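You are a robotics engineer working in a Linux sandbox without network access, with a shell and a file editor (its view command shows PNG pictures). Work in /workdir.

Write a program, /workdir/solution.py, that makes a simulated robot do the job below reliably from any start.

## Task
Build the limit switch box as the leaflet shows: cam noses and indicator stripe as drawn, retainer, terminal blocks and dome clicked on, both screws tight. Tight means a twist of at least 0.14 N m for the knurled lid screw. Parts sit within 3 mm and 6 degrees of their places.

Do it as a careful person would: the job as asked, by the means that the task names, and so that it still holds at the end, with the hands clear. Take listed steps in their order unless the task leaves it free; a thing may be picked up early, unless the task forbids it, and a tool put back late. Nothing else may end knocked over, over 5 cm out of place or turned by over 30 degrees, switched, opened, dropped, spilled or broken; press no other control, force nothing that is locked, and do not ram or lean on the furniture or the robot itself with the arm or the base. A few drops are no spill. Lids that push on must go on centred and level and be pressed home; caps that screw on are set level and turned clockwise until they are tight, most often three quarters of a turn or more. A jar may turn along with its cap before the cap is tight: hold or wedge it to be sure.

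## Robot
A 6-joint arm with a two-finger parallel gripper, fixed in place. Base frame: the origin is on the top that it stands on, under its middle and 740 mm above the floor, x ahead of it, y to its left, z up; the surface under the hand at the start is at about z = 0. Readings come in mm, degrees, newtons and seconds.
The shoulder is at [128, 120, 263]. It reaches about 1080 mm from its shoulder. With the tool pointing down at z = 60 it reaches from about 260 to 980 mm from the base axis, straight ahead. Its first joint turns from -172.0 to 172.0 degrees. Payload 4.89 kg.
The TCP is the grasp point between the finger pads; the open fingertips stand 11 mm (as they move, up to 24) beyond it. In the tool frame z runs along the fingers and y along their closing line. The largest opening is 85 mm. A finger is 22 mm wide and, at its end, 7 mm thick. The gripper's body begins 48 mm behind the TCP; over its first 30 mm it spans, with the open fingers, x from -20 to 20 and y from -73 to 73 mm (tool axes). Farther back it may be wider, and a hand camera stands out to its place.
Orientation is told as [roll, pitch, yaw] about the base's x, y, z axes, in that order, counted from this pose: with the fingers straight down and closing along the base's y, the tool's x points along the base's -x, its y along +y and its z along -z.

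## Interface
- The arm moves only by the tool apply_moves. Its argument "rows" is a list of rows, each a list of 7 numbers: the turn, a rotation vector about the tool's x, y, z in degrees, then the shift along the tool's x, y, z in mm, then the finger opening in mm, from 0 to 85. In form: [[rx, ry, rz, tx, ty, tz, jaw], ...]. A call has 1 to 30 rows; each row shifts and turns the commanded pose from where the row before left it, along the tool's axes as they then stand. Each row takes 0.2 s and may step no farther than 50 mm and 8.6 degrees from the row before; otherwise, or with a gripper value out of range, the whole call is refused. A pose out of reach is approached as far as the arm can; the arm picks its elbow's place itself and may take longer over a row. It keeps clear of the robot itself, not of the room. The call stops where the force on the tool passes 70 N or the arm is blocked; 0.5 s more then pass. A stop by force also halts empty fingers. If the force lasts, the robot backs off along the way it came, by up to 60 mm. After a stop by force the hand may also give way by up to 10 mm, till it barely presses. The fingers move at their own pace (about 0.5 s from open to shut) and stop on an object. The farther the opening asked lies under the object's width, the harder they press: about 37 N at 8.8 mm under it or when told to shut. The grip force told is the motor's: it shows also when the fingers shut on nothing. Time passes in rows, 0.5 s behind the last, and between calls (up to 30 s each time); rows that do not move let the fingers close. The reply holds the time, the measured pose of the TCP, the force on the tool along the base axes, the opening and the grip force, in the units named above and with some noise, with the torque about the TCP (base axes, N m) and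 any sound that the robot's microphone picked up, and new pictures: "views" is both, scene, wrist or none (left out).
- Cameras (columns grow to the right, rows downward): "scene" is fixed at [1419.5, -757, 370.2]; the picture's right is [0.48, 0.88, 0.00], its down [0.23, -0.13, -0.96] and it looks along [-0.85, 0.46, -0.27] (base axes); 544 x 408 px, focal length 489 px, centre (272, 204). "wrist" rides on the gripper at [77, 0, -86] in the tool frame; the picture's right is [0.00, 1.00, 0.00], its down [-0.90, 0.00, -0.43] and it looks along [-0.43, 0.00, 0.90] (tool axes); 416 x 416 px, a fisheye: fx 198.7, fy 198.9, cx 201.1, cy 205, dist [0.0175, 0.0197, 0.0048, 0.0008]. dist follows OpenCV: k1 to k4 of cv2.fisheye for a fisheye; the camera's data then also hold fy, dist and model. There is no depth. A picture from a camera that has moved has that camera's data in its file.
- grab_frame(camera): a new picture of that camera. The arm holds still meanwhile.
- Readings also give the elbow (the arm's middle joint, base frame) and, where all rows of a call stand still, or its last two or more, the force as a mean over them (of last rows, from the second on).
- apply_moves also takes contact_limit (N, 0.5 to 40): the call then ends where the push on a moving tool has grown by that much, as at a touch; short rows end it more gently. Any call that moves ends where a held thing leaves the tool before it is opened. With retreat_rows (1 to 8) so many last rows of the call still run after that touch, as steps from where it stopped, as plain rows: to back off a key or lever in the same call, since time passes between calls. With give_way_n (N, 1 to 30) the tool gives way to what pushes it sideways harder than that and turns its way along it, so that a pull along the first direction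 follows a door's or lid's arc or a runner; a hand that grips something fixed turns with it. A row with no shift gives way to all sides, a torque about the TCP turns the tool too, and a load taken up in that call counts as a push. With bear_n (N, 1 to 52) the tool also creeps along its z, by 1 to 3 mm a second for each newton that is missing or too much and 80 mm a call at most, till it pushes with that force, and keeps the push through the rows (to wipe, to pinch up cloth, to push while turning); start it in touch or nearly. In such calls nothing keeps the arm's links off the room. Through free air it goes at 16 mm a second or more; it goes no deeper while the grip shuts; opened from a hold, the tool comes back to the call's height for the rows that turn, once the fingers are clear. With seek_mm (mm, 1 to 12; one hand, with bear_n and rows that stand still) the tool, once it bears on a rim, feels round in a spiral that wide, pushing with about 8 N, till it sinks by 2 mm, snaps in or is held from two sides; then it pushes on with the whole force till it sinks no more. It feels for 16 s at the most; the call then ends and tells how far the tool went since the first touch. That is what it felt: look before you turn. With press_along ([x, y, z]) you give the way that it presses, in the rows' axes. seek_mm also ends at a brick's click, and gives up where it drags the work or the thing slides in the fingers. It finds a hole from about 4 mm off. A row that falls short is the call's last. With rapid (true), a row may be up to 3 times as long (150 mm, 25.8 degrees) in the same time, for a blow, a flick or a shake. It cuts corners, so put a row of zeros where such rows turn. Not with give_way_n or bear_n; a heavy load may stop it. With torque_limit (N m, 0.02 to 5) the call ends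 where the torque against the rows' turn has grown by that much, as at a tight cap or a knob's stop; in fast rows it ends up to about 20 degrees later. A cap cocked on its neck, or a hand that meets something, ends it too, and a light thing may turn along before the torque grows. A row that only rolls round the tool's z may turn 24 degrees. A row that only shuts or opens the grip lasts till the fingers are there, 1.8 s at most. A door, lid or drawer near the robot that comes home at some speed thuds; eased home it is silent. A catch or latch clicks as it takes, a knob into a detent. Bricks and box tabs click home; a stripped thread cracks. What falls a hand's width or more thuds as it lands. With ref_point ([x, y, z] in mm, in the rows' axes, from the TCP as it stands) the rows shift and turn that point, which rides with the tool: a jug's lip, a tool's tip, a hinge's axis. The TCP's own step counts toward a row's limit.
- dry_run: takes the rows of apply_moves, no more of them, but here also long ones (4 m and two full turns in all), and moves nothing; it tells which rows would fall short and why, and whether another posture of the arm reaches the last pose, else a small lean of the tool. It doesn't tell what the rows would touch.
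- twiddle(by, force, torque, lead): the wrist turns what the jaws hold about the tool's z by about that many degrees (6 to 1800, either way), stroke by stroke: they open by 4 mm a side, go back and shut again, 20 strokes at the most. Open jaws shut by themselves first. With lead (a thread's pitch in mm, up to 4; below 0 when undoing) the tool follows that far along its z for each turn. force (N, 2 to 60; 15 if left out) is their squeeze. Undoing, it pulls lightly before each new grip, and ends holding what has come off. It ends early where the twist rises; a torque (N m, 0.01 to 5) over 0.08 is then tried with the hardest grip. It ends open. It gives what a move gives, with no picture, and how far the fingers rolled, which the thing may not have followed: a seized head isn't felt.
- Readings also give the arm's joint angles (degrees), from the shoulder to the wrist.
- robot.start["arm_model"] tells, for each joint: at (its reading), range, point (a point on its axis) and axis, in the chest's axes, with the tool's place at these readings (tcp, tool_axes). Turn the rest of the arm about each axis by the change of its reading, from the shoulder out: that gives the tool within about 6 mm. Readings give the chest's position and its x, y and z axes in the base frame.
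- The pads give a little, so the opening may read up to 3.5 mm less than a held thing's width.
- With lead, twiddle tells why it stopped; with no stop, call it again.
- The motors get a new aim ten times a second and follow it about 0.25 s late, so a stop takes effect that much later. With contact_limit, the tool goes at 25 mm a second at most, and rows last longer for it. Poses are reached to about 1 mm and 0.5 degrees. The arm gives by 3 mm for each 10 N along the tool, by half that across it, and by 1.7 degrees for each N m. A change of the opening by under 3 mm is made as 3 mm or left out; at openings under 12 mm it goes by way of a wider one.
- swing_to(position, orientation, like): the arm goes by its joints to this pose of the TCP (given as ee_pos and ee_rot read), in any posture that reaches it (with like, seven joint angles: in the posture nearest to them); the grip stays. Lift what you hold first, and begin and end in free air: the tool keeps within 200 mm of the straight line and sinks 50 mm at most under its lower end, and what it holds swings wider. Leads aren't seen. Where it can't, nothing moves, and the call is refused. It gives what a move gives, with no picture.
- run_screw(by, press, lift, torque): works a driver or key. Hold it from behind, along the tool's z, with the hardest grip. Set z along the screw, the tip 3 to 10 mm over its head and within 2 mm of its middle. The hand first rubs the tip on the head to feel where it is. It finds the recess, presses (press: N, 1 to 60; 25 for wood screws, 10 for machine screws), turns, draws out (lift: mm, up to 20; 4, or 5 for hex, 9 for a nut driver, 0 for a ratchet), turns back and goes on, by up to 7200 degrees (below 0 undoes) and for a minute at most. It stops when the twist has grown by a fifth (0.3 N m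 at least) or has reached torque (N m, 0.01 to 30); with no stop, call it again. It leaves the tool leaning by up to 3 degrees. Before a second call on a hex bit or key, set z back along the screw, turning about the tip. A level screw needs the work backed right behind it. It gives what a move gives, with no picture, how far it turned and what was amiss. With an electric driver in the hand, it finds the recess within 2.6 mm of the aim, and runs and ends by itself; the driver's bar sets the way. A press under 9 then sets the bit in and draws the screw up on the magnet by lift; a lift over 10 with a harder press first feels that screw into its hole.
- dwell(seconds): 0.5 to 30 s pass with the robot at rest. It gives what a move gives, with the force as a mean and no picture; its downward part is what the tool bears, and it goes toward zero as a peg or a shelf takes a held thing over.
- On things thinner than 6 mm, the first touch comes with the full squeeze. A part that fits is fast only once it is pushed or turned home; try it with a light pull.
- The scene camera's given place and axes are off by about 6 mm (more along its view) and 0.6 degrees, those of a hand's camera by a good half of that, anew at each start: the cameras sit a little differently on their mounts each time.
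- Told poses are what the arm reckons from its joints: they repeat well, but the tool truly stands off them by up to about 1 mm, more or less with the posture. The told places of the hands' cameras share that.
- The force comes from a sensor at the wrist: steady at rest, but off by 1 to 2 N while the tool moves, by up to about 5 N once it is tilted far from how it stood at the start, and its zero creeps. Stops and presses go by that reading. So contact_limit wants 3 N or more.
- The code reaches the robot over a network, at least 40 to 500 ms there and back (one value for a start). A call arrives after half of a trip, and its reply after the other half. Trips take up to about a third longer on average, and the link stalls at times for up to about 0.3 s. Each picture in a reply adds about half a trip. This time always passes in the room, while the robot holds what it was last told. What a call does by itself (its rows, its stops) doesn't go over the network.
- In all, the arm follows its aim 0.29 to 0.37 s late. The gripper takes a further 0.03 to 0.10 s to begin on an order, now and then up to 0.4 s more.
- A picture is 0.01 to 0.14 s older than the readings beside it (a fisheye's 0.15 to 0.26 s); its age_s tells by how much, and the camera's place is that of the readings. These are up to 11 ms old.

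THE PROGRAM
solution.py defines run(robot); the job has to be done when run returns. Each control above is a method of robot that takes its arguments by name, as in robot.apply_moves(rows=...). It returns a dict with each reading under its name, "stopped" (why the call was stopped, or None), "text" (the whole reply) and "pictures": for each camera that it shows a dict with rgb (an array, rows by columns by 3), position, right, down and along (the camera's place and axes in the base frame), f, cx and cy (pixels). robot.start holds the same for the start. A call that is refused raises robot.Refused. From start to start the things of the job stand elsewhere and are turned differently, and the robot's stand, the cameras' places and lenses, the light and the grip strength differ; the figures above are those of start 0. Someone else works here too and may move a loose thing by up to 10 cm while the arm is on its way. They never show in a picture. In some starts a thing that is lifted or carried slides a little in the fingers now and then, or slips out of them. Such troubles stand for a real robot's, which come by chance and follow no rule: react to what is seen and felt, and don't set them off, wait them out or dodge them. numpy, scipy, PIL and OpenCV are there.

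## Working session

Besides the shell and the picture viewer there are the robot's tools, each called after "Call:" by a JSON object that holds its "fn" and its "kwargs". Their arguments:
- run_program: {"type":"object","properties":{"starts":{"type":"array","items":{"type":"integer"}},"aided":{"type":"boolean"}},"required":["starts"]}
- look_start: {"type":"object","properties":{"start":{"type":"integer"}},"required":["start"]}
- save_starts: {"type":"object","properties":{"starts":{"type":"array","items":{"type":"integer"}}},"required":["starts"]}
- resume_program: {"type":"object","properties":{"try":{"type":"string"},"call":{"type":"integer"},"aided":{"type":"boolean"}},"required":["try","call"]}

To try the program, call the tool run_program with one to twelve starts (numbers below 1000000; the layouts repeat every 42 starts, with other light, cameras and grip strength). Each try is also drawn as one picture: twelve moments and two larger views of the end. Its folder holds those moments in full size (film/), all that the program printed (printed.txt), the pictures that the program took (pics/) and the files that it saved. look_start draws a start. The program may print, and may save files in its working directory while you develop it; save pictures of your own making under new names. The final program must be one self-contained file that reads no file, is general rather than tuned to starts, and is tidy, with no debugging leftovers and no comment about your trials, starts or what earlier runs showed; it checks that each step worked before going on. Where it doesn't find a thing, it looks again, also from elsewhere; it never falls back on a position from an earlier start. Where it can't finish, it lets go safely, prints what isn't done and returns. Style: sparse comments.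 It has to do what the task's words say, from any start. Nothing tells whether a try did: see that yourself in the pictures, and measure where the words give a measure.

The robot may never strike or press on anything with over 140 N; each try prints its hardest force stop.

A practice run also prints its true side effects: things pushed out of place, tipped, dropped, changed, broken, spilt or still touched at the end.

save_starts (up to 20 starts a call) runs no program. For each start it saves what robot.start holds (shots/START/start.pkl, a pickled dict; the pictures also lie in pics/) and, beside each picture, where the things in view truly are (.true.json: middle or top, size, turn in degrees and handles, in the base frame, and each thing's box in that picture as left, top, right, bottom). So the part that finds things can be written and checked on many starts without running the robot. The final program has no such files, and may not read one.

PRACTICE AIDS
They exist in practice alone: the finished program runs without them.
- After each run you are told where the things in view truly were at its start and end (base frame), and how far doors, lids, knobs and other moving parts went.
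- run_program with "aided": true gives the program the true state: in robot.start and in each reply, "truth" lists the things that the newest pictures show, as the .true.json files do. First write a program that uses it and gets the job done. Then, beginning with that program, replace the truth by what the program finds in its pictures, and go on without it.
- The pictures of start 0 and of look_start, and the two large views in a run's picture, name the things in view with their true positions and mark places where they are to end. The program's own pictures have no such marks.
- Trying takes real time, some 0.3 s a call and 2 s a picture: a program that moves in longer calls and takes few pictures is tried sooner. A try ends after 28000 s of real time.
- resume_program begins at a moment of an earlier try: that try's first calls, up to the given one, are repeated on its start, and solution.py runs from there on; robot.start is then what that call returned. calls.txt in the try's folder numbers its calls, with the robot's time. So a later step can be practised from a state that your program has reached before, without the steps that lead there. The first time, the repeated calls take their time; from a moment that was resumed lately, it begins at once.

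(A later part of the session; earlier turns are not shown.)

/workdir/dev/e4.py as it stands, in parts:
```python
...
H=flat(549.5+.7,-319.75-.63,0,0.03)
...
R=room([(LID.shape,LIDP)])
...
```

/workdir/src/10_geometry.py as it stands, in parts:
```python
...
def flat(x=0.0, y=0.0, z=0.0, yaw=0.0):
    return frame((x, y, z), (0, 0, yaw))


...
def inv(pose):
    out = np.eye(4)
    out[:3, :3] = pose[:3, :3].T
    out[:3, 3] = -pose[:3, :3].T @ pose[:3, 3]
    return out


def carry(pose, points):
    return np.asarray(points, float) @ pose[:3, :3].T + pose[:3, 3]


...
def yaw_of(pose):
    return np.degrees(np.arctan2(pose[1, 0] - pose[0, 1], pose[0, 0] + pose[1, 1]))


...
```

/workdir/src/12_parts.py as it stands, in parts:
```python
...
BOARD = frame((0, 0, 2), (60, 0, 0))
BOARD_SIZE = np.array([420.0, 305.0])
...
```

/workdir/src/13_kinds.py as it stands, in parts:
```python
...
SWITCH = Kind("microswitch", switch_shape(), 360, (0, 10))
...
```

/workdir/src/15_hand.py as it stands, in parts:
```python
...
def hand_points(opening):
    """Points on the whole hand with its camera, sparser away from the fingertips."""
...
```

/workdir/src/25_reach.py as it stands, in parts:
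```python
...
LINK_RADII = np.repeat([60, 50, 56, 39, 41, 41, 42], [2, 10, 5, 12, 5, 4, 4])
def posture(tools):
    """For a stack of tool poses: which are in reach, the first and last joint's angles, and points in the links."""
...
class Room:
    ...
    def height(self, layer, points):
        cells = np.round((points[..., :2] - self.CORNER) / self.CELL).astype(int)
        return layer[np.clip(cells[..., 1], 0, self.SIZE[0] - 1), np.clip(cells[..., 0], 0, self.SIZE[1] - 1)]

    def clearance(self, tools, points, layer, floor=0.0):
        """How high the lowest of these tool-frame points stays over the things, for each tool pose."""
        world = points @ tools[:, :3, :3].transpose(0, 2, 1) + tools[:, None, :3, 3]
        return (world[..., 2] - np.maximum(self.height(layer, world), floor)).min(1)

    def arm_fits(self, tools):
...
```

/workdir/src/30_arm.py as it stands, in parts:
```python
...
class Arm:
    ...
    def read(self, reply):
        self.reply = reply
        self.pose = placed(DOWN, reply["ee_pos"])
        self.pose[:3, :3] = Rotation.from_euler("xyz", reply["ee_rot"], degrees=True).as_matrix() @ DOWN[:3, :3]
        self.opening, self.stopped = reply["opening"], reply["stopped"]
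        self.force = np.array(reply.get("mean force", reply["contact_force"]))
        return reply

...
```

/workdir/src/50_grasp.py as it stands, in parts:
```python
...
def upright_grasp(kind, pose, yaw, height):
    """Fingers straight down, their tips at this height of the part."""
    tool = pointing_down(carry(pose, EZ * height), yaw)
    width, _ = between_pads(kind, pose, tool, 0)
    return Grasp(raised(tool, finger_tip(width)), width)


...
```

```bash
cd /workdir; cat src/13_kinds.py src/15_hand.py src/20_vision.py
```

```text
@dataclasses.dataclass(eq=False)
class Kind:
    """A sort of part. period: the turn that maps it onto itself, 0 if round. held: the heights that pads can hold."""
    name: str
    shape: Shape
    period: float
    held: tuple
    lowest: float = 1.5

    @property
    def core(self):
        return np.linspace(*self.held, 12)[:, None] * EZ


BUSH = Kind("bush", bush_shape(), 0, (11, 18))
SHAFT = Kind("shaft", shaft_shape(), 180, (58, 81), 58)
RED_CAM = Kind("red cam", cam_shape(), 360, (0, 9))
GREEN_CAM = Kind("green cam", cam_shape(), 360, (0, 9))
SPACER = Kind("spacer", spacer_shape(), 0, (0, 9))
SWITCH = Kind("microswitch", switch_shape(), 360, (0, 10))
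INSULATOR = Kind("insulator", plate_shape(18, 8), 180, (0, 8))
RETAINER = Kind("retainer", retainer_shape(), 180, (0, 11))
BLUE_BLOCK, YELLOW_BLOCK, GREY_BLOCK = (Kind(colour + " terminal block", block_shape(), 180, (8, 22))
                                        for colour in ("blue", "yellow", "grey"))
LID = Kind("lid", lid_shape(), 180, (50, 59), 50.5)
SCREW = Kind("lid screw", screw_shape(), 0, (55, 67), 52)
DRUM = Kind("indicator drum", drum_shape(), 180, (0, 16))
DOME = Kind("dome", dome_shape(), 0, (6, 26))
HOUSING, STAND = housing_shape(), stand_shape()


# ---------------------------------------------------------------- the hand

DOWN = spin(EY, 180)
SIDEWAYS = np.array([[0, 0, 1, 0], [1, 0, 0, 0], [0, 1, 0, 0], [0, 0, 0, 1]], float)
CAMERA = frame((77, 0, -86), (0, -25.5, 0)) @ flat(yaw=90)
PAD_HALF_WIDTH, PAD_LENGTH = 11.0, 38.0


def finger_tip(opening):
    """How far the fingertips stand beyond the TCP."""
    return np.sqrt(57.15 ** 2 - (opening / 2 - 5.5) ** 2) - 32.7


def hand_shape(opening):
    return rounded_hand(round(opening * 2) / 2)


@functools.cache
def rounded_hand(opening):
    """Fingers, links and palm in the tool frame; outlines are in y and z."""
    y, tip = opening / 2, finger_tip(opening)
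    knuckle = 66 + opening * 0.05
    pieces = [(11.0, [(y, tip), (y + 7, tip), (y + 7, tip - 38), (y, tip - 38)]),
              (8.0, [(y + 7, tip - 6), (y + 13.5, tip - 8), (y + 13.5, tip - 40), (y + 7, tip - 40)]),
              (14.0, [(y + 2, tip - 38), (y + 14, tip - 38), (y + 31, tip - 45), (knuckle, -72),
                      (knuckle - 6, -88), (y + 2, tip - 50)]),
              (20.0, [(y + 1, tip - 38), (y + 13, tip - 38), (y + 13, tip - 50), (20, -85), (5, -85),
                      (y + 1, tip - 50)])]
    shape = Shape()
    for (half, outline), side in itertools.product(pieces, (1, -1)):
        shape.prism(hull(np.array(outline) * [side, 1]), -half, half, weight=0, pose=SIDEWAYS)
    palm = hull([(-25, -48), (25, -48), (43, -78), (-43, -78), (38, -100), (-38, -100)])
    return shape.prism(palm, -15, 15, weight=0, pose=SIDEWAYS)


@functools.cache
def hand_points(opening):
    """Points on the whole hand with its camera, sparser away from the fingertips."""
    body = Shape().prism(circle(44), -170, -78, 0).prism(rect(24, 42, x=-48), -112, -70, 0)
    body.prism(rect(66, 36, x=69), -150, -80, 0)
    points = np.vstack([hand_shape(opening).skin, body.skin])
    near = points[:, 2] > -15
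    _, sparse = np.unique(np.round(points[~near] / 9), axis=0, return_index=True)
    return np.vstack([points[near], points[~near][sparse], hand_shape(opening).points, body.points])


# ---------------------------------------------------------------- pictures

def sample(image, pixels):
    """The image's values at pixel places, zero outside it."""
    places = pixels.reshape(-1, 2).astype(np.float32)
    width = min(len(places), 4096)
    grid = np.resize(places, (-(-len(places) // width), width, 2))
    values = cv2.remap(image, grid, None, cv2.INTER_LINEAR).reshape(-1, *image.shape[2:])
    return values[:len(places)].reshape(pixels.shape[:-1] + image.shape[2:])


def widened(image, cells):
    return cv2.dilate(image, cv2.getStructuringElement(cv2.MORPH_ELLIPSE, (2 * cells + 1,) * 2))


class View:
    """A fisheye picture, the hand's pose when it was taken, and the camera's true seat on its mount."""

    def __init__(self, picture, tool, opening, mount):
        self.rgb = picture["rgb"].astype(np.float32)
        self.smooth = cv2.GaussianBlur(self.rgb, (0, 0), 0.7)
        self.focal = np.array([picture["f"], picture["fy"]])
        self.centre = np.array([picture["cx"], picture["cy"]])
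        self.dist = np.r_[1, picture["dist"]][::-1]
        self.tool, self.opening, self.mount = tool, opening, mount

    @property
    def pose(self):
        return self.tool @ CAMERA @ self.mount

    @property
    def eye(self):
        return self.pose[:3, 3]

    def pixels(self, local):
        radius = np.maximum(np.hypot(local[..., 0], local[..., 1]), 1e-6)
        angle = np.arctan2(radius, local[..., 2])
        scale = np.minimum(angle * np.polyval(self.dist, angle * angle), 3) / radius
        return self.centre + self.focal * local[..., :2] * scale[..., None]

    def project(self, points):
        return self.pixels(carry(inv(self.pose), points))

    def inside(self, pixels, margin=5):
        height, width = self.rgb.shape[:2]
        return ((pixels > margin).all(-1) & (pixels < [width - margin, height - margin]).all(-1)
                & (np.linalg.norm(pixels - self.centre, axis=-1) < 1.11 * self.focal[0] - margin))

    def silhouette(self, shape, pose, margin=0):
        mask = np.zeros(self.rgb.shape[:2], np.uint8)
        for corners in shape.corners:
            low, high = np.split(corners, 2)
            points = np.vstack([corners, (low + high) / 2, (corners + np.roll(corners, 1, 0)) / 2])
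            local = carry(inv(self.pose) @ pose, points)
            if local[:, 2].max() > 0:
                local[:, 2] = np.maximum(local[:, 2], 1)
                cv2.fillConvexPoly(mask, np.round(hull(self.pixels(local))).astype(np.int32), 1)
        return widened(mask, margin) > 0

    def clear(self):
        """The pixels that show the room and not the hand."""
        rows, columns = np.indices(self.rgb.shape[:2])
        hand = self.silhouette(hand_shape(self.opening), self.tool, 9)
        return self.inside(np.dstack([columns, rows]), 3) & ~hand & (rows < self.centre[1] + 110)

    def tensor(self):
        gx, gy = (cv2.Sobel(self.smooth, cv2.CV_32F, *d, scale=0.125) for d in ((1, 0), (0, 1)))
        xx, yy, xy = (gx * gx).sum(2), (gy * gy).sum(2), (gx * gy).sum(2)
        return np.dstack([xx - yy, 2 * xy]) / (np.sqrt((xx + yy) * (xx + yy + 15 ** 2)) + 4)[..., None]

    def contour(self, shape, pose, screens=(), behind_hand=True):
        """The model's visible edges: world points, pixels, pixel normals and weights."""
        if behind_hand:
            screens = [*screens, (hand_shape(self.opening), self.tool)]
        local, along, weight, outline = shape.edges(pose, self.eye, screens)
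        points = carry(pose, local)
        pixels = self.project(points)
        step = self.project(carry(pose, local + along)) - pixels
        normals = unit(step) @ np.array([[0.0, 1.0], [-1.0, 0.0]])
        size = np.linalg.norm(step, axis=1)
        keep = self.inside(pixels) & (size > 40 / np.linalg.norm(points - self.eye, axis=1))
        # A crease that nearly coincides with an outline can't be told from it.
        inner, outer = np.flatnonzero(keep & ~outline), np.flatnonzero(keep & outline)
        if len(inner) and len(outer):
            delta = pixels[outer][None] - pixels[inner][:, None]
            across = np.abs((delta * normals[inner][:, None]).sum(2))
            near = (across < 2.5) & ((delta ** 2).sum(2) < 9 + (shape.spacing * size[inner, None] / 2) ** 2)
            keep[inner[(near & (np.abs(normals[inner] @ normals[outer].T) > 0.9)).any(1)]] = False
        return points[keep], pixels[keep], normals[keep], weight[keep]

    def seek(self, pixels, normals, reach):
        """Offsets along the normals to the likeliest picture edges, and how plain those edges are."""
        steps = np.arange(-reach - 1, reach + 1.01, 0.5)
        line = pixels[:, None] + normals[:, None] * steps[:, None]
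        side = normals[:, None, ::-1] * [1, -1]
        colours = sample(self.smooth, np.stack([line - side, line, line + side])).mean(0)
        slope = np.linalg.norm(colours[:, 2:] - colours[:, :-2], axis=2)
        mid = slope[:, 1:-1]
        peak = (mid >= slope[:, :-2]) & (mid > slope[:, 2:])
        rank = peak * np.sqrt(mid) * np.exp(-(steps[2:-2] / reach) ** 2)
        i, row = rank.argmax(1), np.arange(len(pixels))
        a, b, c = slope[row, i], slope[row, i + 1], slope[row, i + 2]
        offset = steps[i + 2] + 0.25 * (a - c) / np.minimum(a - 2 * b + c, -1e-6)
        found = peak[row, i]
        return np.where(found, offset, 0), found * b ** 2 / (b ** 2 + 15 ** 2)

    def flow(self, points, normals, pivot):
        """How pixels move along their normals as the points shift (mm) or turn (degrees) about the pivot."""
        base = self.project(points)
        shift = np.stack([((self.project(points + 0.01 * e) - base) * normals).sum(1) for e in np.eye(3)], 1) * 100
        return np.c_[shift, np.radians(np.cross(points - pivot, shift))]

    def agreement(self, pixels, normals):
        """How strongly the picture changes across these normals, less how it changes along them."""
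        field = sample(self.tensor, pixels)
        return (field[..., 0] * (normals[:, 0] ** 2 - normals[:, 1] ** 2)
                + field[..., 1] * 2 * normals[:, 0] * normals[:, 1])


def nudged(pose, step, pivot):
    return frame(pivot + step[:3], step[3:]) @ frame(-pivot) @ pose


def match_score(shape, pose, views, screens=()):
    """The share of the model's visible edges that the pictures show, from 0 to 1."""
    total = count = 0.0
    for view in views:
        _, pixels, normals, weight = view.contour(shape, pose, screens)
        if len(pixels):
            offset, plain = view.seek(pixels, normals, 2)
            aligned = np.clip(view.agreement(pixels + normals * offset[:, None], normals) * 4, 0, 1)
            total += (weight * np.sqrt(plain) * aligned * np.exp(-(offset / 1.1) ** 2)).sum()
            count += weight.sum()
    return total / (count + 5)


def refine(shape, pose, views, spread, screens=(), reaches=(3, 2, 1.5, 1.5), axes=np.eye(3), prior=None):
    """Pulls the model onto the pictures' edges. spread: the doubt in mm and degrees about the given axes."""
    basis = np.kron(np.eye(2), axes) * spread
    prior = pose if prior is None else prior
    for reach in reaches:
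        pivot = carry(pose, shape.middle)
        rows = []
        for view in views:
            points, pixels, normals, weight = view.contour(shape, pose, screens)
            if len(points):
                offset, plain = view.seek(pixels, normals, reach)
                rows.append(np.c_[view.flow(points, normals, pivot) @ basis, offset, weight * plain])
        if not rows:
            break
        gone = np.r_[pivot - carry(prior, shape.middle), turn_of(pose @ inv(prior))]
        step = robust_step(np.vstack(rows), reach, np.linalg.pinv(basis) @ gone)
        pose = nudged(pose, basis @ step, pivot)
    return pose


def robust_step(rows, reach, gone):
    """Solves rows of [slopes, offset, weight] for a step in units of the prior's spread."""
    slopes, offset, weight = rows[:, :-2], rows[:, -2], rows[:, -1]
    step = np.zeros(slopes.shape[1])
    for _ in range(5):
        trust = weight / (1 + ((offset - slopes @ step) / (0.35 * reach)) ** 2)
        step = np.linalg.solve(slopes.T @ (slopes * trust[:, None]) + np.eye(len(step)),
                               slopes.T @ (trust * offset) - gone)
    return step


def shift_grid(radius, step, a=EX, b=EY):
    line = np.arange(-int(radius / step), int(radius / step) + 1) * step
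    grid = np.array([u * a + v * b for u in line for v in line])
    return grid[np.linalg.norm(grid, axis=1) <= radius + 1e-6]


def scan(shape, poses, views, shifts, screens=(), keep=3):
    """The poses, each at its best shift, whose edges agree best with the pictures."""
    found = []
    for pose in poses:
        total, count = np.zeros(len(shifts)), 8.0
        for view in views:
            points, pixels, normals, weight = view.contour(shape, pose, screens)
            some = slice(None, None, 1 + len(points) // 160)
            points, pixels, normals, weight = points[some], pixels[some], normals[some], weight[some]
            if len(points):
                slopes = np.stack([view.project(points + e) - pixels for e in np.eye(3)])
                total += view.agreement(pixels + np.tensordot(shifts, slopes, 1), normals) @ weight
                count += weight.sum()
        best = total.argmax()
        found.append((total[best] / count, frame(shifts[best]) @ pose))
    return [pose for _, pose in sorted(found, key=lambda item: -item[0])[:keep]]


ON_TABLE = np.array([3, 3, 0.5, 0, 0, 10])


def locate(shape, poses, views, radius, screens=(), spread=ON_TABLE, keep=3):
    """The best fit near any of the poses, and its score."""
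    step = min(np.linalg.norm(view.eye - poses[0][:3, 3]) for view in views) / 160
    starts = scan(shape, poses, views, shift_grid(radius, max(step, radius / 22)), screens, keep)
    fits = [refine(shape, pose, views, spread, screens) for pose in starts]
    return max(((pose, match_score(shape, pose, views, screens)) for pose in fits), key=lambda fit: fit[1])


def calibrate(shape, pose, views, fingers):
    """Finds the camera's seat on its mount together with the pose of a fixed thing seen from many sides."""
    spread = np.array([3, 3, 0.5, 0.05, 0.05, 3, 4, 4, 4, 0.4, 0.4, 0.4])
    for reach in (5, 4, 3, 2, 2, 1.5, 1.5):
        pivot, rows = carry(pose, shape.middle), []
        for view in views:
            for thing, where, moves in ((shape, pose, 1), (fingers, view.tool, 0)):
                points, pixels, normals, weight = view.contour(thing, where, behind_hand=moves)
                if len(points):
                    offset, plain = view.seek(pixels, normals, reach)
                    seat = -view.flow(points, normals, view.eye) @ np.kron(np.eye(2), view.pose[:3, :3])
                    rows.append(np.c_[np.c_[moves * view.flow(points, normals, pivot), seat] * spread, offset,
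                                      weight * plain])
        mount = views[0].mount
        gone = np.r_[0, 0, pose[2, 3], turn_of(pose)[:2], 0, mount[:3, 3], turn_of(mount)] / spread
        step = robust_step(np.vstack(rows), reach, gone) * spread
        pose = nudged(pose, step[:6], pivot)
        mount[:] = mount @ frame(step[6:9], step[9:])
    return pose
```

```bash
cd /workdir; cat src/25_reach.py src/30_arm.py src/40_find.py src/50_grasp.py
```

```text
# ---------------------------------------------------------------- reach and free space

SHOULDER = np.array([60.0, 0.0, 263.0])
UPPER_ARM, FOREARM, WRIST_SIDE, WRIST_LINK, HAND_LENGTH = 425.0, 392.0, 134.0, 100.0, 242.0
LINK_RADII = np.repeat([60, 50, 56, 39, 41, 41, 42], [2, 10, 5, 12, 5, 4, 4])


def posture(tools):
    """For a stack of tool poses: which are in reach, the first and last joint's angles, and points in the links."""
    pointing = tools[:, :3, 2]
    wrist = tools[:, :3, 3] - HAND_LENGTH * pointing - SHOULDER
    radius = np.hypot(wrist[:, 0], wrist[:, 1])
    first = np.arctan2(wrist[:, 1], wrist[:, 0]) - np.arcsin(np.minimum(WRIST_SIDE / radius, 1))
    ahead = np.c_[np.cos(first), np.sin(first), 0 * first]
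    side = np.cross(EZ, ahead)
    link = unit(np.cross(pointing, side))
    bend = wrist - WRIST_LINK * link
    out, up = (bend * ahead).sum(1), bend[:, 2]
    span = np.hypot(out, up)
    cosine = (span ** 2 + UPPER_ARM ** 2 - FOREARM ** 2) / (2 * span * UPPER_ARM)
    rise = np.arctan2(up, out) + np.arccos(np.clip(cosine, -1, 1))
    elbow = UPPER_ARM * (np.cos(rise)[:, None] * ahead + np.sin(rise)[:, None] * EZ)
    across = tools[:, :3, 0]
    last = np.degrees(np.arctan2((np.cross(across, link) * pointing).sum(1), -(link * across).sum(1)))
    inner = bend - 127 * side
    runs = [(130 * side, 158 * side, 2), (0.1 * elbow + 138 * side, 0.94 * elbow + 138 * side, 10),
            (elbow + 150 * side, elbow + 27 * side, 5), (elbow + 7 * side, inner, 12), (inner - 20 * side, bend, 5),
            (bend - 20 * link, wrist - 20 * link, 4), (wrist - 20 * pointing, wrist + 70 * pointing, 4)]
    links = np.concatenate([np.linspace(a, b, n, axis=1) for a, b, n in runs], axis=1) + SHOULDER
    in_reach = (span < 812) & (span > 170) & (radius > 190) & (np.abs(last) < 168)
    return in_reach, np.degrees(first), last, links


def pointing_down(position, yaw=0.0, lean=0.0):
    """A tool pose; a positive lean, about the closing line, lifts the camera's side."""
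    return flat(*position, yaw) @ spin(EY, lean) @ DOWN


def bearing_of(point):
    return np.degrees(np.arctan2(point[1] - SHOULDER[1], point[0] - SHOULDER[0]))


def around_base(bearing, radius, z):
    angle = np.radians(bearing)
    return np.array([SHOULDER[0] + radius * np.cos(angle), SHOULDER[1] + radius * np.sin(angle), z])


def sweep(start, goal):
    """Poses, a third of a row apart, that swing round the base and keep the last joint within its range."""
    ends = []
    for tool, _, first, last in zip((start, goal), *posture(np.array([start, goal]))[:3]):
        wrist = tool[:3, 3] - HAND_LENGTH * tool[:3, 2]
        swing = unit(np.cross(tool[:3, 2], EZ)) * tilt_of(tool @ DOWN)
        twist = first - last + wrap(yaw_of(frame(turn=-swing) @ tool @ DOWN) - first + last)
        ends.append([bearing_of(wrist), np.linalg.norm((wrist - SHOULDER)[:2]), tool[2, 3], twist, *swing])

    def between(n):
        values = np.linspace(*ends, n + 1)
        tools = np.tile(np.eye(4), (n + 1, 1, 1))
        turn = Rotation.from_rotvec(values[:, 4:], degrees=True) * Rotation.from_rotvec(values[:, 3:4] * EZ, True)
        tools[:, :3, :3] = turn.as_matrix() @ DOWN[:3, :3]
        tools[:, :3, 3] = around_base(*values[:, :3].T).T + HAND_LENGTH * tools[:, :3, 2] * [1, 1, 0]
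        return tools

    rough = between(6)
    rows = 6 * np.max([apart(a, b) for a, b in zip(rough, rough[1:])] / np.array([47, 8.1]))
    return between(3 * max(1, int(np.ceil(rows))))


ROBOT_BODY = (Shape().prism(rect(280, 365, x=10, y=-42), 0, 100, 0).prism(circle(80, 60), 0, 330, 0)
              .prism(circle(45, -85, -175), 0, 1000, 0))


class Room:
    """Heights of all that stands on the table, widened by margins for the fingers, for travel and for the links."""
    CELL, CORNER, SIZE = 2.0, np.array([-400.0, -1250.0]), (1250, 850)
    UNSEEN_HEIGHT = 28.0

    def __init__(self, things, leaflet=None):
        self.leaflet = leaflet
        heights = self.paint([(ROBOT_BODY, np.eye(4)), *things])
        self.wide = np.kron(widened(widened(heights, 3)[2::5, 2::5], 4), np.ones((5, 5), np.float32))
        if leaflet is not None:
            heights = np.maximum(heights, widened(self.paint([(LEAFLET_BULK, leaflet)]), 2))
        self.tight = widened(heights, 1)
        self.roomy = widened(self.tight, 4)

    def paint(self, things):
        heights = np.zeros(self.SIZE, np.float32)
        pieces = [carry(pose, corners) for shape, pose in things for corners in shape.corners]
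        for piece in sorted(pieces, key=lambda corners: corners[:, 2].max()):
            outline = np.round(hull((piece[:, :2] - self.CORNER) / self.CELL) * 16).astype(np.int32)
            cv2.fillConvexPoly(heights, outline, float(piece[:, 2].max() + 2), shift=4)
        return heights

    def height(self, layer, points):
        cells = np.round((points[..., :2] - self.CORNER) / self.CELL).astype(int)
        return layer[np.clip(cells[..., 1], 0, self.SIZE[0] - 1), np.clip(cells[..., 0], 0, self.SIZE[1] - 1)]

    def clearance(self, tools, points, layer, floor=0.0):
        """How high the lowest of these tool-frame points stays over the things, for each tool pose."""
        world = points @ tools[:, :3, :3].transpose(0, 2, 1) + tools[:, None, :3, 3]
        return (world[..., 2] - np.maximum(self.height(layer, world), floor)).min(1)

    def arm_fits(self, tools):
        in_reach, _, _, links = posture(tools)
        over = links[..., 2] - self.height(self.wide, links) - LINK_RADII
        fits = in_reach & (over[:, 5:] > 6).all(1)
        if self.leaflet is not None:
            local = carry(inv(self.leaflet @ BOARD), links) - [0, BOARD_SIZE[1] / 2, -2.5]
            beside = np.maximum(np.abs(local) - [*BOARD_SIZE / 2, 2.5], 0)
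            fits &= (np.linalg.norm(beside, axis=2) > LINK_RADII + 11).all(1)
        return fits

    def route(self, start, goal, points):
        """Poses that lead up from the start, across and down to the goal; None where there is no free way."""
        lowest = max(start[2, 3], goal[2, 3])
        for height in (lowest, *np.arange(lowest + 15, max(460, lowest + 100), 20)):
            up, down = self.climb(start, height), self.climb(goal, height)
            if up and down:
                corners = up + down[::-1]
                legs = [sweep(a, b) for a, b in zip(corners, corners[1:])]
                tools = np.concatenate(legs)
                if (self.arm_fits(tools[1:]).all()
                        and self.clearance(tools, points, self.roomy, self.UNSEEN_HEIGHT).min() > 8):
                    return [up[0], *(tool for leg in legs for tool in leg[3::3]), goal]
        return None

    def climb(self, tool, height):
        """Straight up as far as the arm reaches, then up and toward the middle of its reach."""
        straight = np.array([raised(tool, rise) for rise in np.linspace(0, height - tool[2, 3], 12)])
        in_reach = posture(straight)[0]
        if in_reach[1:].all():
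            return [straight[-1]]
        inward = around_base(bearing_of(tool[:3, 3]), 560, tool[2, 3]) - tool[:3, 3]
        pulled = np.array([frame(inward * share) @ straight[-1] for share in np.linspace(0.05, 1, 20)])
        fits = self.arm_fits(pulled)
        return [straight[np.argmin(in_reach[1:])], pulled[fits.argmax()]] if fits.any() else None


# ---------------------------------------------------------------- the arm

STILL = [0.0] * 6


class Arm:
    """Keeps track of the commanded pose and turns poses into rows."""

    def __init__(self, robot):
        self.robot = robot
        self.mount, self.camera_offsets = np.eye(4), []
        self.read(robot.start)
        self.aim, self.doubt, self.jaw = self.pose.copy(), 0.3, 85.0

    def read(self, reply):
        self.reply = reply
        self.pose = placed(DOWN, reply["ee_pos"])
        self.pose[:3, :3] = Rotation.from_euler("xyz", reply["ee_rot"], degrees=True).as_matrix() @ DOWN[:3, :3]
        self.opening, self.stopped = reply["opening"], reply["stopped"]
        self.force = np.array(reply.get("mean force", reply["contact_force"]))
        return reply

    def rows(self, path, speed):
        rows, at = [], self.aim
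        for goal in path:
            distance, angle = apart(at, goal)
            turn = turn_of(inv(at) @ goal)
            n = int(np.ceil(max(distance / (0.2 * speed), angle / 8.5) - 1e-4))
            shift = (goal[:3, 3] - at[:3, 3]) / max(n, 1)
            for _ in range(n):
                rows.append([*(turn / n), *(shift @ at[:3, :3])])
                at = placed(at @ frame(turn=turn / n), at[:3, 3] + shift)
        return rows

    def send(self, rows, **options):
        return self.read(self.robot.apply_moves(rows=[[*map(float, row), self.jaw] for row in rows], **options))

    def move(self, *path, speed=248, settle=0, **options):
        """Follows the poses; tells whether it got to the last one."""
        rows = self.rows(path, speed) + [STILL] * settle
        turning = any(apart(self.aim, goal)[1] > 0.5 for goal in path)
        for first in range(0, len(rows), 30):
            self.send(rows[first:first + 30], **options)
            if self.stopped:
                self.lose_aim(turning)
                return False
        self.aim = path[-1].copy()
        if settle and not options:
            self.learn_aim()
        return True

    def lose_aim(self, turned=True):
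        self.aim, self.doubt = placed(self.pose if turned else self.aim, self.pose[:3, 3]), 1.0

    def learn_aim(self):
        """At rest in free air, the measured pose tells where the commanded one lies."""
        distance, angle = apart(self.aim, self.pose)
        if distance > 1.6 or angle > 0.9:
            self.aim, self.doubt = self.pose.copy(), 0.4
        else:
            gain = self.doubt ** 2 / (self.doubt ** 2 + 0.4 ** 2)
            self.aim[:3, 3] += gain * (self.pose[:3, 3] - self.aim[:3, 3])
            self.doubt = max(0.15, self.doubt * np.sqrt(1 - gain))

    def reach(self, *path, speed=248):
        """Like move, but comes to rest at the last pose and corrects what is left over."""
        arrived = self.move(*path, speed=speed, settle=3)
        distance, angle = apart(self.pose, path[-1])
        if arrived and (distance > 1.6 or angle > 0.9):
            arrived = self.move(path[-1], speed=speed, settle=3)
        return arrived

    def grip(self, opening):
        self.jaw = float(np.clip(opening, 0, 85))
        self.send([STILL] * 3)

    def look(self):
        picture = self.robot.grab_frame(camera="wrist")["pictures"]["wrist"]
        told = frame(picture["position"])
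        axes = np.column_stack([picture[key] for key in ("right", "down", "along")])
        told[:3, :3] = Rotation.from_matrix(axes).as_matrix()
        # The told camera and tool poses differ by a steady shift; the camera's is the later reading.
        tool = told @ inv(CAMERA)
        self.camera_offsets.append(tool[:3, 3] - self.pose[:3, 3])
        tool[:3, 3] -= np.median(self.camera_offsets[-25:], axis=0)
        return View(picture, tool, self.opening, self.mount)


# ---------------------------------------------------------------- finding the large things

def tones(rgb):
    """Lightness, and how much greener and bluer than red a colour is, on a log scale."""
    red, green, blue = np.moveaxis(np.log(rgb + 14), -1, 0)
    return np.stack([(red + green + blue) / 3, green - red, blue - red], -1)


def table_tint(views):
    """The table's colour under this light: it is the bluest large thing in view."""
    seen = np.vstack([tones(cv2.blur(view.rgb, (5, 5)))[view.clear & (view.rgb.max(2) < 253)] for view in views])
    seen = seen[(seen[:, 0] > 4.3) & (seen[:, 2] > seen[:, 1] + 0.03)]
    return np.median(seen[seen[:, 2] > 0.7 * np.percentile(seen[:, 2], 85)], axis=0) * [0, 1, 1]


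def paleness(view, tint):
    """1 where the picture is white or grey, -1 where it is coloured or black, 0 where the robot hides the room."""
    light, green, blue = np.moveaxis(tones(view.smooth) - tint, -1, 0)
    pale = np.min([(-0.2 - blue) / 0.06, (-0.1 - green) / 0.05, (blue + 0.75) / 0.1, (light - 4.0) / 0.2], axis=0)
    known = view.clear & ~view.silhouette(ROBOT_BODY, np.eye(4), 3)
    return (np.clip(pale, -1, 1) * known).astype(np.float32)


def leaflet_scores(guesses, views, maps, margin):
    """For rows of x, y and yaw: how pale the pictures are within the leaflet's outline and not around it."""
    across, up = np.linspace(-210 + margin, 210 - margin, 5), np.linspace(margin, 305 - margin, 4)
    within = np.vstack([carry(BOARD, [(x, y, 0) for x in across for y in up]), [(x, 190 - margin, 0) for x in across]])
    rim = [(x, 305 + margin, 0) for x in across] + [(s * (210 + margin), y, 0) for s in (1, -1) for y in up]
    around = np.vstack([carry(BOARD, rim), [(x, y, 0) for x in across for y in (-margin, 190 + margin)]])
    points = np.vstack([within, around])
    sign = np.repeat([1, -1], [len(within), len(around)])
    poses = np.tile(np.eye(4), (len(guesses), 1, 1))
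    poses[:, :3, :3] = Rotation.from_rotvec(guesses[:, 2:] * EZ, degrees=True).as_matrix()
    poses[:, :2, 3] = guesses[:, :2]
    world = points @ poses[:, :3, :3].transpose(0, 2, 1) + poses[:, None, :3, 3]
    total = 0
    for view, pale in zip(views, maps):
        values = sample(pale, view.project(world)) * sign
        # The foot hides the surroundings of the board, and the board those of the foot.
        eye = ((view.eye - poses[:, :3, 3])[:, None] @ poses[:, :3, :3])
        hidden = np.zeros(values.shape, bool)
        for plane, depth in ((BOARD, 305), (np.eye(4), 190)):
            start, end = carry(inv(plane), eye), carry(inv(plane), points)
            hit = start + (end - start) * (start[..., 2:] / (start[..., 2:] - end[:, 2:] + 1e-6))
            hidden |= (np.abs(hit[..., 0]) < 210) & (np.abs(hit[..., 1] - depth / 2) < depth / 2)
        total += (values * ((sign > 0) | ~hidden)).sum(1)
    return total


def best_apart(guesses, scores, count, spacing):
    """The best rows of x, y and yaw that differ from each other by the spacing."""
    chosen, left = [], guesses[np.argsort(-scores)]
    while len(left) and len(chosen) < count:
        chosen.append(left[0])
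        left = left[(np.abs(np.c_[left[:, :2] - left[0, :2], wrap(left[:, 2] - left[0, 2])]) > spacing).any(1)]
    return np.array(chosen)


def find_leaflet(views, tint):
    pale = [paleness(view, tint) for view in views]
    guesses = np.array(list(itertools.product(range(100, 1000, 45), range(-900, 800, 45), range(0, 360, 15))), float)
    step = np.array([45, 45, 15])
    for blur, margin, count in ((6, 45, 24), (4, 25, 10), (2, 12, 5), (1, 6, 3)):
        maps = [cv2.GaussianBlur(image, (0, 0), blur) for image in pale]
        chosen = best_apart(guesses, leaflet_scores(guesses, views, maps, margin), count, step * 1.5)
        step = step / 2.5
        guesses = (chosen[:, None] + np.array(list(itertools.product(range(-3, 4), repeat=3))) * step).reshape(-1, 3)
    fits = [refine(LEAFLET, flat(x, y, 0, yaw), views, np.array([10, 10, 0.1, 0, 0, 3]), reaches=(5, 4, 3, 2, 2))
            for x, y, yaw in chosen]
    return max(((pose, match_score(LEAFLET, pose, views)) for pose in fits), key=lambda fit: fit[1])


# ---------------------------------------------------------------- grasps

@dataclasses.dataclass(eq=False)
class Grasp:
    tool: np.ndarray
    width: float
    cost: float = 0.0
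    opening: float = 0.0
    end_lean: float = 0.0
    seat: np.ndarray = None


def between_pads(kind, pose, tool, tip):
    """The part's width between pads that end at this depth, and how far off centre it lies."""
    skin = carry(inv(tool) @ pose, kind.shape.skin)
    across = skin[(np.abs(skin[:, 0]) < PAD_HALF_WIDTH + 0.5) & (skin[:, 2] < tip + 0.3), 1]
    return (np.ptp(across), (across.max() + across.min()) / 2) if len(across) else (0.0, 0.0)


def upright_grasp(kind, pose, yaw, height):
    """Fingers straight down, their tips at this height of the part."""
    tool = pointing_down(carry(pose, EZ * height), yaw)
    width, _ = between_pads(kind, pose, tool, 0)
    return Grasp(raised(tool, finger_tip(width)), width)


def leaning_grasp(kind, pose, yaw, lean, end_lean):
    """Covers most of the part's core, with the pads off the table both at this lean and at the one it ends with."""
    axes = pointing_down(pose[:3, 3], yaw, lean)
    local = inv(axes) @ pose
    corners, core = carry(local, kind.shape.points), carry(local, kind.core)
    places = core[:, 0].mean() + np.arange(-10.0, 11.0)
    tips = np.full(len(places), core[:, 2].max() + 5)
    for angle in np.radians([lean, end_lean]):
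        up = np.array([np.sin(angle), 0, -np.cos(angle)])
        floor = (corners @ up).min() + (kind.lowest if local[:3, 2] @ up > 0.99 else 1.5)
        tips = np.minimum(tips, (places * up[0] - PAD_HALF_WIDTH * abs(up[0]) - floor) / np.cos(angle))
    inside = np.minimum(PAD_HALF_WIDTH - np.abs(core[:, 0] - places[:, None]), tips[:, None] - core[:, 2])
    cover = np.clip(inside / 3 + 0.2, 0, 1).mean(1) - 0.003 * np.abs(places - core[:, 0].mean())
    best = cover.argmax()
    tool = axes @ frame((places[best], 0, tips[best]))
    width, offset = between_pads(kind, pose, tool, 0)
    cost = 60 * (1 - cover[best]) + (np.inf if cover[best] < 0.2 or not 0 < width < 76 else 0)
    return Grasp(tool @ frame((0, offset, -finger_tip(width))), width, cost, end_lean=end_lean)


def lean_when_upright(pose, yaw, lean):
    """The lean that a hand, having taken the part at this yaw and lean, needs to hold it upright."""
    axis = pointing_down((0, 0, 0), yaw, lean)[:3, :3].T @ pose[:3, 2]
    return lean + wrap(np.degrees(np.arctan2(axis[0], -axis[2])) - lean)


def fits_in(room, grasp):
    """Opens the grasp as wide as the neighbours let it and adds the cost of a tight spot; False where none is free."""
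    tools = np.array([grasp.tool, raised(grasp.tool, 20), raised(grasp.tool, 40)])
    if not room.arm_fits(tools).all():
        return False
    for extra, cost in ((14, 0), (9, 10), (5, 25)):
        grasp.opening = min(85, round(grasp.width + extra))
        points = hand_points(grasp.opening)
        body = points[points[:, 2] < -30]
        if room.clearance(tools[:1], points, room.tight) > 0.3 and room.clearance(tools[:1], body, room.tight) > 6:
            grasp.cost += cost + 15 * (room.clearance(tools[:1], points, room.roomy)[0] < 0)
            return True
    return False
```

```bash
cd /workdir; cat dev/lib.py dev/devarm.py dev/e4.py dev/e4a.py dev/truth.py dev/vis.py; cat runs/011_start6/printed.txt | cut -c1-400 | tail -60; tail -12 runs/011_start6/calls.txt | cut -c1-200
```

```text
import glob,pickle,sys,json,time
sys.path.insert(0,'/workdir/dev')
from vis import mont,grid,plane
for _f in sorted(glob.glob('/workdir/src/*.py')): exec(compile(open(_f).read(),_f,'exec'))
def mk(l,mount):
    if 'tool' in l: T=l['tool']
    else:
        p=l['pic'];T=frame(p['position']);T[:3,:3]=Rotation.from_matrix(np.column_stack([p[k] for k in ('right','down','along')])).as_matrix();T=frame([.7,-.63,0])@T@inv(CAMERA)
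    v=View(l['pic'],T,l['opening'],mount);v.tag=l['tag'];return v
def crop(v,P,half,n=400):
    c=v.project(np.array([P],float))[0];s=n/(2*half)
    M=np.array([[s,0,n/2-s*c[0]],[0,s,n/2-s*c[1]]])
    return cv2.warpAffine(v.rgb.astype(np.uint8),M,(n,n),flags=cv2.INTER_CUBIC),M
def draw(v,items,P=None,mm=None,n=400,seek=False):
    P=items[0][1][:3,3] if P is None else np.array(P,float)
    mm=mm or 1.35*np.abs(items[0][0].points).max()+4
    im,M=crop(v,P,min(208,mm*200/np.linalg.norm(P-v.eye)),n)
    for it in items:
        _,px,nr,w=v.contour(it[0],it[1],it[2] if len(it)>2 else ())
        for p in px@M[:,:2].T+M[:,2]: cv2.circle(im,(int(p[0]*8),int(p[1]*8)),8,(255,0,255),-1,cv2.LINE_AA,3)
    return im
np.set_printoptions(suppress=True,precision=2,linewidth=170)
import pickle
LOG=[]
_look=Arm.look
class _Spy:
    def __init__(self,robot): self.r=robot
    def grab_frame(self,**k):
        self.d=self.r.grab_frame(**k);return self.d
def _logged(self,tag=''):
    real=self.robot;self.robot=spy=_Spy(real)
    try: v=_look(self)
    finally: self.robot=real
    LOG.append(dict(tag=tag or TAG[0],pic=spy.d['pictures']['wrist'],tool=v.tool.copy(),opening=self.opening,truth=spy.d.get('truth'),t=self.reply['time_s'],mount=self.mount.copy()))
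    v.index=len(LOG)-1
    return v
TAG=['']
Arm.look=_logged
def save(): pickle.dump(LOG,open('log.pkl','wb'))
def show(a,tag=''):
    r=a.reply;extra=[l for l in r['text'].split('\n') if not l.startswith(('time_s','ee_','contact_f','mean f','torque:','opening','grasp_f','joint','elbow','chest'))]
    print(f"{tag:12s} t={r['time_s']} p={r['ee_pos']} r={r['ee_rot']} F={a.force.round(1).tolist()} T={r['torque']} o={r['opening']} g={r['grasp_force']}",' | '.join(extra).replace("the force on the tool changed by as much as was asked; the commanded pose now lies on the row's line, as far along as the tool got",'touch'))
def side_pose(c,yaw,kind):
    P=flat(*c[:2],0,yaw)
    return P
def T(a,name,k=0):
    return [t for t in TRUTH if t['name']==name][k]
TRUTH=[{'name':'microswitch','centre':[98,-365,5],'yaw':-173},{'name':'microswitch','centre':[324,-511,5],'yaw':128},{'name':'ins','centre':[636,-542,4],'yaw':41},{'name':'ret','centre':[187,-265,6],'yaw':36}]
H=flat(549.5+.7,-319.75-.63,0,0.03)
LEAF=H@flat(-75,228,0,-1.6)
def room(extra=()):
    return Room([(HOUSING,H),(SHAFT.shape,H@flat(z=11.5)),(STAND,H@flat(165,115)),*extra],LEAF@flat(30))
LIDP=flat(343,-321,0,-25)
R=room([(LID.shape,LIDP)])
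def go(a,goal,load=None):
    pts=hand_points(round(a.jaw))
    if load is not None: pts=np.vstack([pts,carry(load[1],load[0].shape.skin[::7])])
    path=R.route(a.aim,goal,pts)
    if path is None: print('NO ROUTE',goal[:3,3]);raise SystemExit
    if not a.reach(*path): show(a,'route stop')
def see(a,kind,guesses,tag,radius=8):
    c=carry(guesses[0],kind.shape.middle);best=[]
    for yaw in range(0,360,15):
        for lean in (0,-15,15,-30,30):
            t=pointing_down(c,yaw,lean)@frame((-55,0,-62-c[2]));tt=np.array([t])
            if R.arm_fits(tt)[0] and R.clearance(tt,hand_points(85),R.roomy,28)[0]>8: best.append((abs(lean)*5+apart(a.aim,t)[1],t))
    a.jaw=85.;go(a,min(best,key=lambda b:b[0])[1]);v=a.look(tag)
    pose,s=locate(kind.shape,guesses,[v],radius);print('see',tag,pose[:3,3].round(1),round(yaw_of(pose),1),round(s,2));return pose,v
def take(a,kind,pose,v,g,tag):
    a.jaw=float(g.opening);go(a,raised(g.tool,40));v2=a.look(tag+'_pre')
    new=refine(kind.shape,pose,[v,v2],ON_TABLE*[1,1,2,1,1,kind.period>0 or tilt_of(pose)>5]);print('  pre',(new[:3,3]-pose[:3,3]).round(2),round(apart(new,pose)[1],1),round(match_score(kind.shape,new,[v2]),2))
    tool=new@inv(pose)@g.tool;tool[2,3]=g.tool[2,3]
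    a.reach(raised(tool,30));ok=a.move(tool,speed=25,contact_limit=6,settle=2)
    if not ok: show(a,'at grasp')
    a.grip(0);show(a,f'closed {g.width:.1f}');a.look(tag+'_closed');held=inv(a.pose)@new
    a.reach(raised(a.aim,35));return inhand(a,kind,held,tag+'_lifted')
def inhand(a,kind,held,tag):
    v=a.look(tag);p=refine(kind.shape,v.tool@held,[v],np.array([1,1,.1,.1,.1,2]),axes=v.tool[:3,:3]);h=inv(v.tool)@p
    print('  held',tag,h[:3,3].round(2),'d',(h[:3,3]-held[:3,3]).round(2),turn_of(h@inv(held)).round(1),round(match_score(kind.shape,p,[v]),2));return h
def fit_grasp(a,kind,pose,seat,hands,height):
    out=[]
    for hand in hands:
        for k in np.arange(0,360,kind.period or 15):
            g=upright_grasp(kind,pose,yaw_of(pose)+hand-yaw_of(inv(H)@seat)+k,height);g.seat=seat@flat(yaw=-k)
            end=g.seat@inv(pose)@g.tool
            if fits_in(R,g) and R.arm_fits(np.array([end]))[0]: out.append((g.cost+.1*apart(a.aim,g.tool)[1]+.1*apart(end,g.tool)[1],g))
    return min(out,key=lambda o:o[0])[1] if out else None
def put(a,kind,held,seat,entry,tag,press=8,release=6):
    goal=seat@inv(held);go(a,raised(goal,entry+5),(kind,held));held=inhand(a,kind,held,tag+'_hover');goal=seat@inv(held)
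    a.reach(raised(goal,entry+3));print('  err',(a.pose[:3,3]-goal[:3,3]).round(2))
    a.move(raised(goal,-3),speed=15,contact_limit=5);gap=lambda:a.pose[2,3]-goal[2,3];show(a,f'down {gap():.1f}')
    along=[float(x) for x in -a.pose[2,:3]]
    if gap()>5: a.send([STILL]*3,bear_n=10,seek_mm=3,press_along=along);a.lose_aim();show(a,f'seek {gap():.1f}')
    for f in np.atleast_1d(press):
        a.send([STILL]*8,bear_n=float(f),press_along=along);show(a,f'bear {gap():.1f}')
        if 'click' in a.reply['text']: break
    a.send([STILL]*5,bear_n=2,press_along=along);a.lose_aim();show(a,f'eased {gap():.1f}')
    a.look(tag+'_seated');a.grip(a.opening+release);show(a,'open');up=raised(a.aim,entry+25);a.move(up,speed=100,settle=3);print('  up err',(a.pose[:3,3]-up[:3,3]).round(1));a.look(tag+'_after')
def whole(a,kind,guess,seat,hands,height,entry,tag,**k):
    pose,v=see(a,kind,guess,tag);g=fit_grasp(a,kind,pose,seat,hands,height);held=take(a,kind,pose,v,g,tag);put(a,kind,held,g.seat,entry,tag,**k)
def run(robot):
  try:
    a=Arm(robot);a.mount[:]=frame([4.25,4.0,2.7],[-.15,-.15,.14])@frame(turn=[0,.04,-.04])
    for kind,(x,y,yaw),z,tag,press in ((SWITCH,(324,-511,128),35.5,'sw1',8),(INSULATOR,(636,-542,41),45.5,'ins',8),(SWITCH,(98,-365,-173),53.5,'sw2',8),(RETAINER,(187,-265,36),63.5,'ret',(10,20,30,40))):
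        G=[flat(x,y,-.7,yaw+d)@flat(-2.7*(kind is SWITCH)) for d in (0,180)]
        whole(a,kind,G,H@flat(-40,0,z),(0,180),1.5,68-z,tag,press=press)
  finally: save()
import json,numpy as np,glob,os
def truth(s):
    out=[]
    for c in ('scene','wrist'):
        for t in json.load(open(f'/workdir/shots/{s}/pics/000_{c}.true.json'))['things']:
            if not any(o['name']==t['name'] and o.get('centre')==t.get('centre') for o in out): out.append(t)
    return out
import pickle,numpy as np,cv2
from PIL import Image
def mont(ims,cols,path,labels=None):
    h=max(i.shape[0] for i in ims);w=max(i.shape[1] for i in ims);rows=(len(ims)+cols-1)//cols
    M=np.zeros((rows*h,cols*w,3),np.uint8)
    for k,i in enumerate(ims):
        i=np.ascontiguousarray(i).copy()
        if i.ndim==2: i=np.dstack([i]*3)
        i=np.clip(i,0,255).astype(np.uint8)
        if labels: cv2.putText(i,str(labels[k]),(3,14),0,0.45,(255,255,0),1)
        M[(k//cols)*h:(k//cols)*h+i.shape[0],(k%cols)*w:(k%cols)*w+i.shape[1]]=i
    Image.fromarray(M).save(path,quality=92) if path.endswith('jpg') else Image.fromarray(M).save(path)
def proj(c,P):
    Q=(np.asarray(P,float)-c['position'])@np.array([c['right'],c['down'],c['along']]).T
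    if c.get('model')=='fisheye':
        r=np.hypot(Q[...,0],Q[...,1]);t=np.arctan2(r,Q[...,2]);k=c['dist'];t2=t*t
        td=t*(1+t2*(k[0]+t2*(k[1]+t2*(k[2]+t2*k[3]))))/np.maximum(r,1e-9)
        return np.stack([c['cx']+c['f']*td*Q[...,0],c['cy']+c['fy']*td*Q[...,1]],-1)
    return np.stack([c['cx']+c['f']*Q[...,0]/Q[...,2],c['cy']+c['f']*Q[...,1]/Q[...,2]],-1)
def plane(c,o,ex,ey,w,h,s,interp=cv2.INTER_CUBIC):
    X,Y=np.meshgrid((np.arange(int(w*s))+.5)/s-w/2,(np.arange(int(h*s))+.5)/s-h/2)
    P=np.array(o)+X[...,None]*np.array(ex)+Y[...,None]*np.array(ey)
    m=proj(c,P).astype(np.float32)
    return cv2.remap(c['rgb'],m[...,0],m[...,1],interp)
def look(c,P,w,n):
    P=np.array(P,float);d=P-c['position'];d/=np.linalg.norm(d);ex=np.cross(c['down'],d);ex/=np.linalg.norm(ex);ey=np.cross(d,ex)
    return plane(c,P,ex,-ey if False else ey,w,w,n/w)
def grid(im,w,h,s,step=10,col=(255,60,60)):
    im=im.copy();o=im.copy()
    for v in np.arange(-(w//2//step)*step,w/2,step):
        x=int(round((v+w/2)*s-.5));cv2.line(o,(x,0),(x,im.shape[0]),col,1);cv2.putText(im,str(int(v)),(x+1,im.shape[0]-3),0,.35,(255,255,0),1)
    for v in np.arange(-(h//2//step)*step,h/2,step):
        y=int(round((h/2-v)*s-.5));cv2.line(o,(0,y),(im.shape[1],y),col,1);cv2.putText(im,str(int(v)),(1,y-1),0,.35,(255,255,0),1)
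    return cv2.addWeighted(im,.72,o,.28,0)
see sw1 [ 326.  -512.6   -0.7] 127.4 0.53
  pre [-0.01 -0.17  0.02] 0.1 0.58
closed 33.9  t=170.9 p=[325.3, -512.8, 24.3] r=[0.0, -0.2, 127.3] F=[-0.5, 0.2, 0.6] T=[-0.04, -0.1, -0.01] o=34.0 g=39.5 
  held sw1_lifted [ 0.57 -0.25 25.02] d [0.09 0.27 0.01] [ 0.  -0.   0.3] 0.45
  held sw1_hover [ 0.31 -0.24 25.03] d [-0.26  0.02  0.01] [ 0.  -0.  -0.6] 0.41
  err [-0.53  0.07 35.97]
down 30.8    t=183.8 p=[510.6, -320.0, 91.3] r=[-0.1, -0.1, -0.3] F=[0.0, -0.3, -0.5] T=[0.05, -0.12, 0.01] o=34.0 g=39.9 stopped in row 4: touch
seek -1.0    t=192.4 p=[510.9, -319.7, 59.5] r=[-0.5, -0.2, -0.3] F=[-0.4, -0.3, 5.6] T=[-0.01, -0.1, 0.02] o=34.0 g=39.8 the tool went since the first touch: [0.2, 0.6, 0.1] | stopped in row 3: it sank and bears again, or is held from two sides; the commanded pose is now the measured one
bear -1.1    t=194.7 p=[511.0, -319.8, 59.4] r=[-0.3, -0.2, -0.3] F=[-2.4, 0.7, 7.6] T=[0.16, -0.1, 0.05] o=34.0 g=39.6 
eased -1.0   t=196.4 p=[510.9, -319.7, 59.5] r=[-0.5, -0.2, -0.4] F=[-1.0, 0.0, 2.4] T=[0.0, -0.12, 0.02] o=34.0 g=39.6 
open         t=197.9 p=[511.0, -319.7, 59.4] r=[-0.5, -0.2, -0.4] F=[-0.8, -0.1, 0.6] T=[0.02, -0.13, 0.02] o=40.3 g=0.1 
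  up err [ 0.1 -0.3 -0.2]
see ins [ 6.363e+02 -5.427e+02 -4.000e-01] -139.2 0.9
  pre [ 0.03 -0.05  0.71] 0.2 0.86
closed 33.9  t=211.5 p=[636.2, -542.5, 24.5] r=[0.1, 0.0, 41.0] F=[-0.4, 0.3, 0.7] T=[-0.06, -0.05, 0.02] o=34.0 g=39.4 
  held ins_lifted [ 0.04 -0.38 24.23] d [-0.06 -0.09  0.02] [ 0.   0.  -0.3] 0.71
  held ins_hover [ 0.22 -0.34 24.26] d [0.18 0.04 0.03] [-0.   0.   0.5] 0.7
  err [-0.42 -0.09 25.04]
down -0.2    t=220.7 p=[510.4, -320.5, 69.6] r=[0.2, 0.1, 0.5] F=[-0.9, 0.5, 1.1] T=[-0.06, -0.14, 0.02] o=34.0 g=39.3 stopped in row 10: touch
bear -0.2    t=222.9 p=[510.4, -320.5, 69.6] r=[0.1, 0.0, 0.5] F=[-2.0, 1.2, 7.5] T=[-0.05, -0.06, 0.02] o=34.0 g=39.7 
eased -0.2   t=224.5 p=[510.3, -320.1, 69.6] r=[0.2, 0.1, 0.5] F=[-0.8, 0.2, 2.6] T=[-0.05, -0.11, 0.01] o=34.0 g=39.7 
open         t=226.1 p=[510.3, -320.2, 69.6] r=[0.2, 0.1, 0.5] F=[-0.8, 0.2, 0.6] T=[-0.05, -0.1, 0.02] o=40.3 g=0.1 
  up err [-0.3  0.2  0. ]
see sw2 [ 101.2 -364.9   -0.8] -172.8 0.57
Traceback (most recent call last):
  File "solution.py", line 1054, in run
    whole(a,kind,G,H@flat(-40,0,z),(0,180),1.5,68-z,tag,press=press)
    ~~~~~^^^^^^^^^^^^^^^^^^^^^^^^^^^^^^^^^^^^^^^^^^^^^^^^^^^^^^^^^^^
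  File "solution.py", line 1048, in whole
    pose,v=see(a,kind,guess,tag);g=fit_grasp(a,kind,pose,seat,hands,height);held=take(a,kind,pose,v,g,tag);put(a,kind,held,g.seat,entry,tag,**k)
                                                                                 ~~~~^^^^^^^^^^^^^^^^^^^^^
  File "solution.py", line 1018, in take
    a.jaw=float(g.opening);go(a,raised(g.tool,40));v2=a.look(tag+'_pre')
                ^^^^^^^^^
AttributeError: 'NoneType' object has no attribute 'opening'
125 216.2 s grab_frame
126 217.7 s apply_moves
127 220.7 s apply_moves
128 222.9 s apply_moves
129 224.5 s apply_moves
130 224.6 s grab_frame
131 226.1 s apply_moves
132 227.9 s apply_moves
133 228.0 s grab_frame
134 231.3 s apply_moves
135 232.8 s apply_moves
136 232.8 s grab_frame
```

View /workdir/start0/pics/000_scene.png

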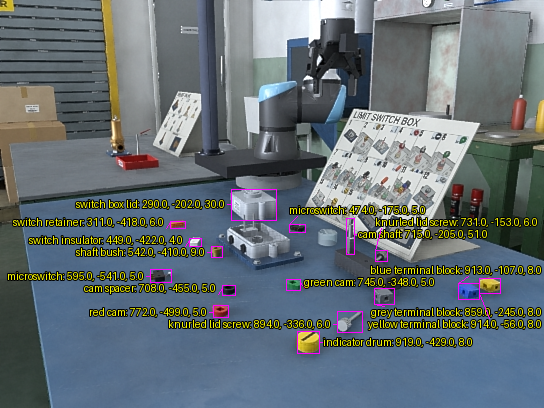

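```bash
cd /workdir; cat > /tmp/t.py <<'E'
exec(open('/workdir/dev/lib.py').read())
exec(open('/workdir/dev/e4.py').read())
pose=flat(101.2,-364.9,-.8,-172.8);seat=H@flat(-40,0,53.5)
for hand in (0,180):
    g=upright_grasp(SWITCH,pose,yaw_of(pose)+hand,1.5)
    t=np.array([g.tool]);r,f,l,links=posture(t);print(r,f,l,R.arm_fits(t),(links[...,2]-R.height(R.wide,links)-LINK_RADII).min())
    for o in (48,43,39):
        p=hand_points(o);print(R.clearance(t,p,R.tight))
    end=seat@inv(pose)@g.tool;print('end',R.arm_fits(np.array([end])),posture(np.array([end]))[:3])
    local = carry(inv(R.leaflet @ BOARD), links) - [0, BOARD_SIZE[1] / 2, -2.5]
    beside = np.maximum(np.abs(local) - [*BOARD_SIZE / 2, 2.5], 0);print((np.linalg.norm(beside, axis=2)-LINK_RADII).min())
E
python3 /tmp/t.py
```

```text
[ True] [-104.96] [67.84] [False] -777.0087508397188
[2.62]
[1.83]
[1.28]
end [ True] (array([ True]), array([-49.47]), array([-49.5]))
64.43323191164403
[ True] [-104.96] [-112.16] [False] -777.0087508397189
[2.62]
[1.83]
[1.28]
end [ True] (array([ True]), array([-49.47]), array([130.5]))
64.43323191164406
```

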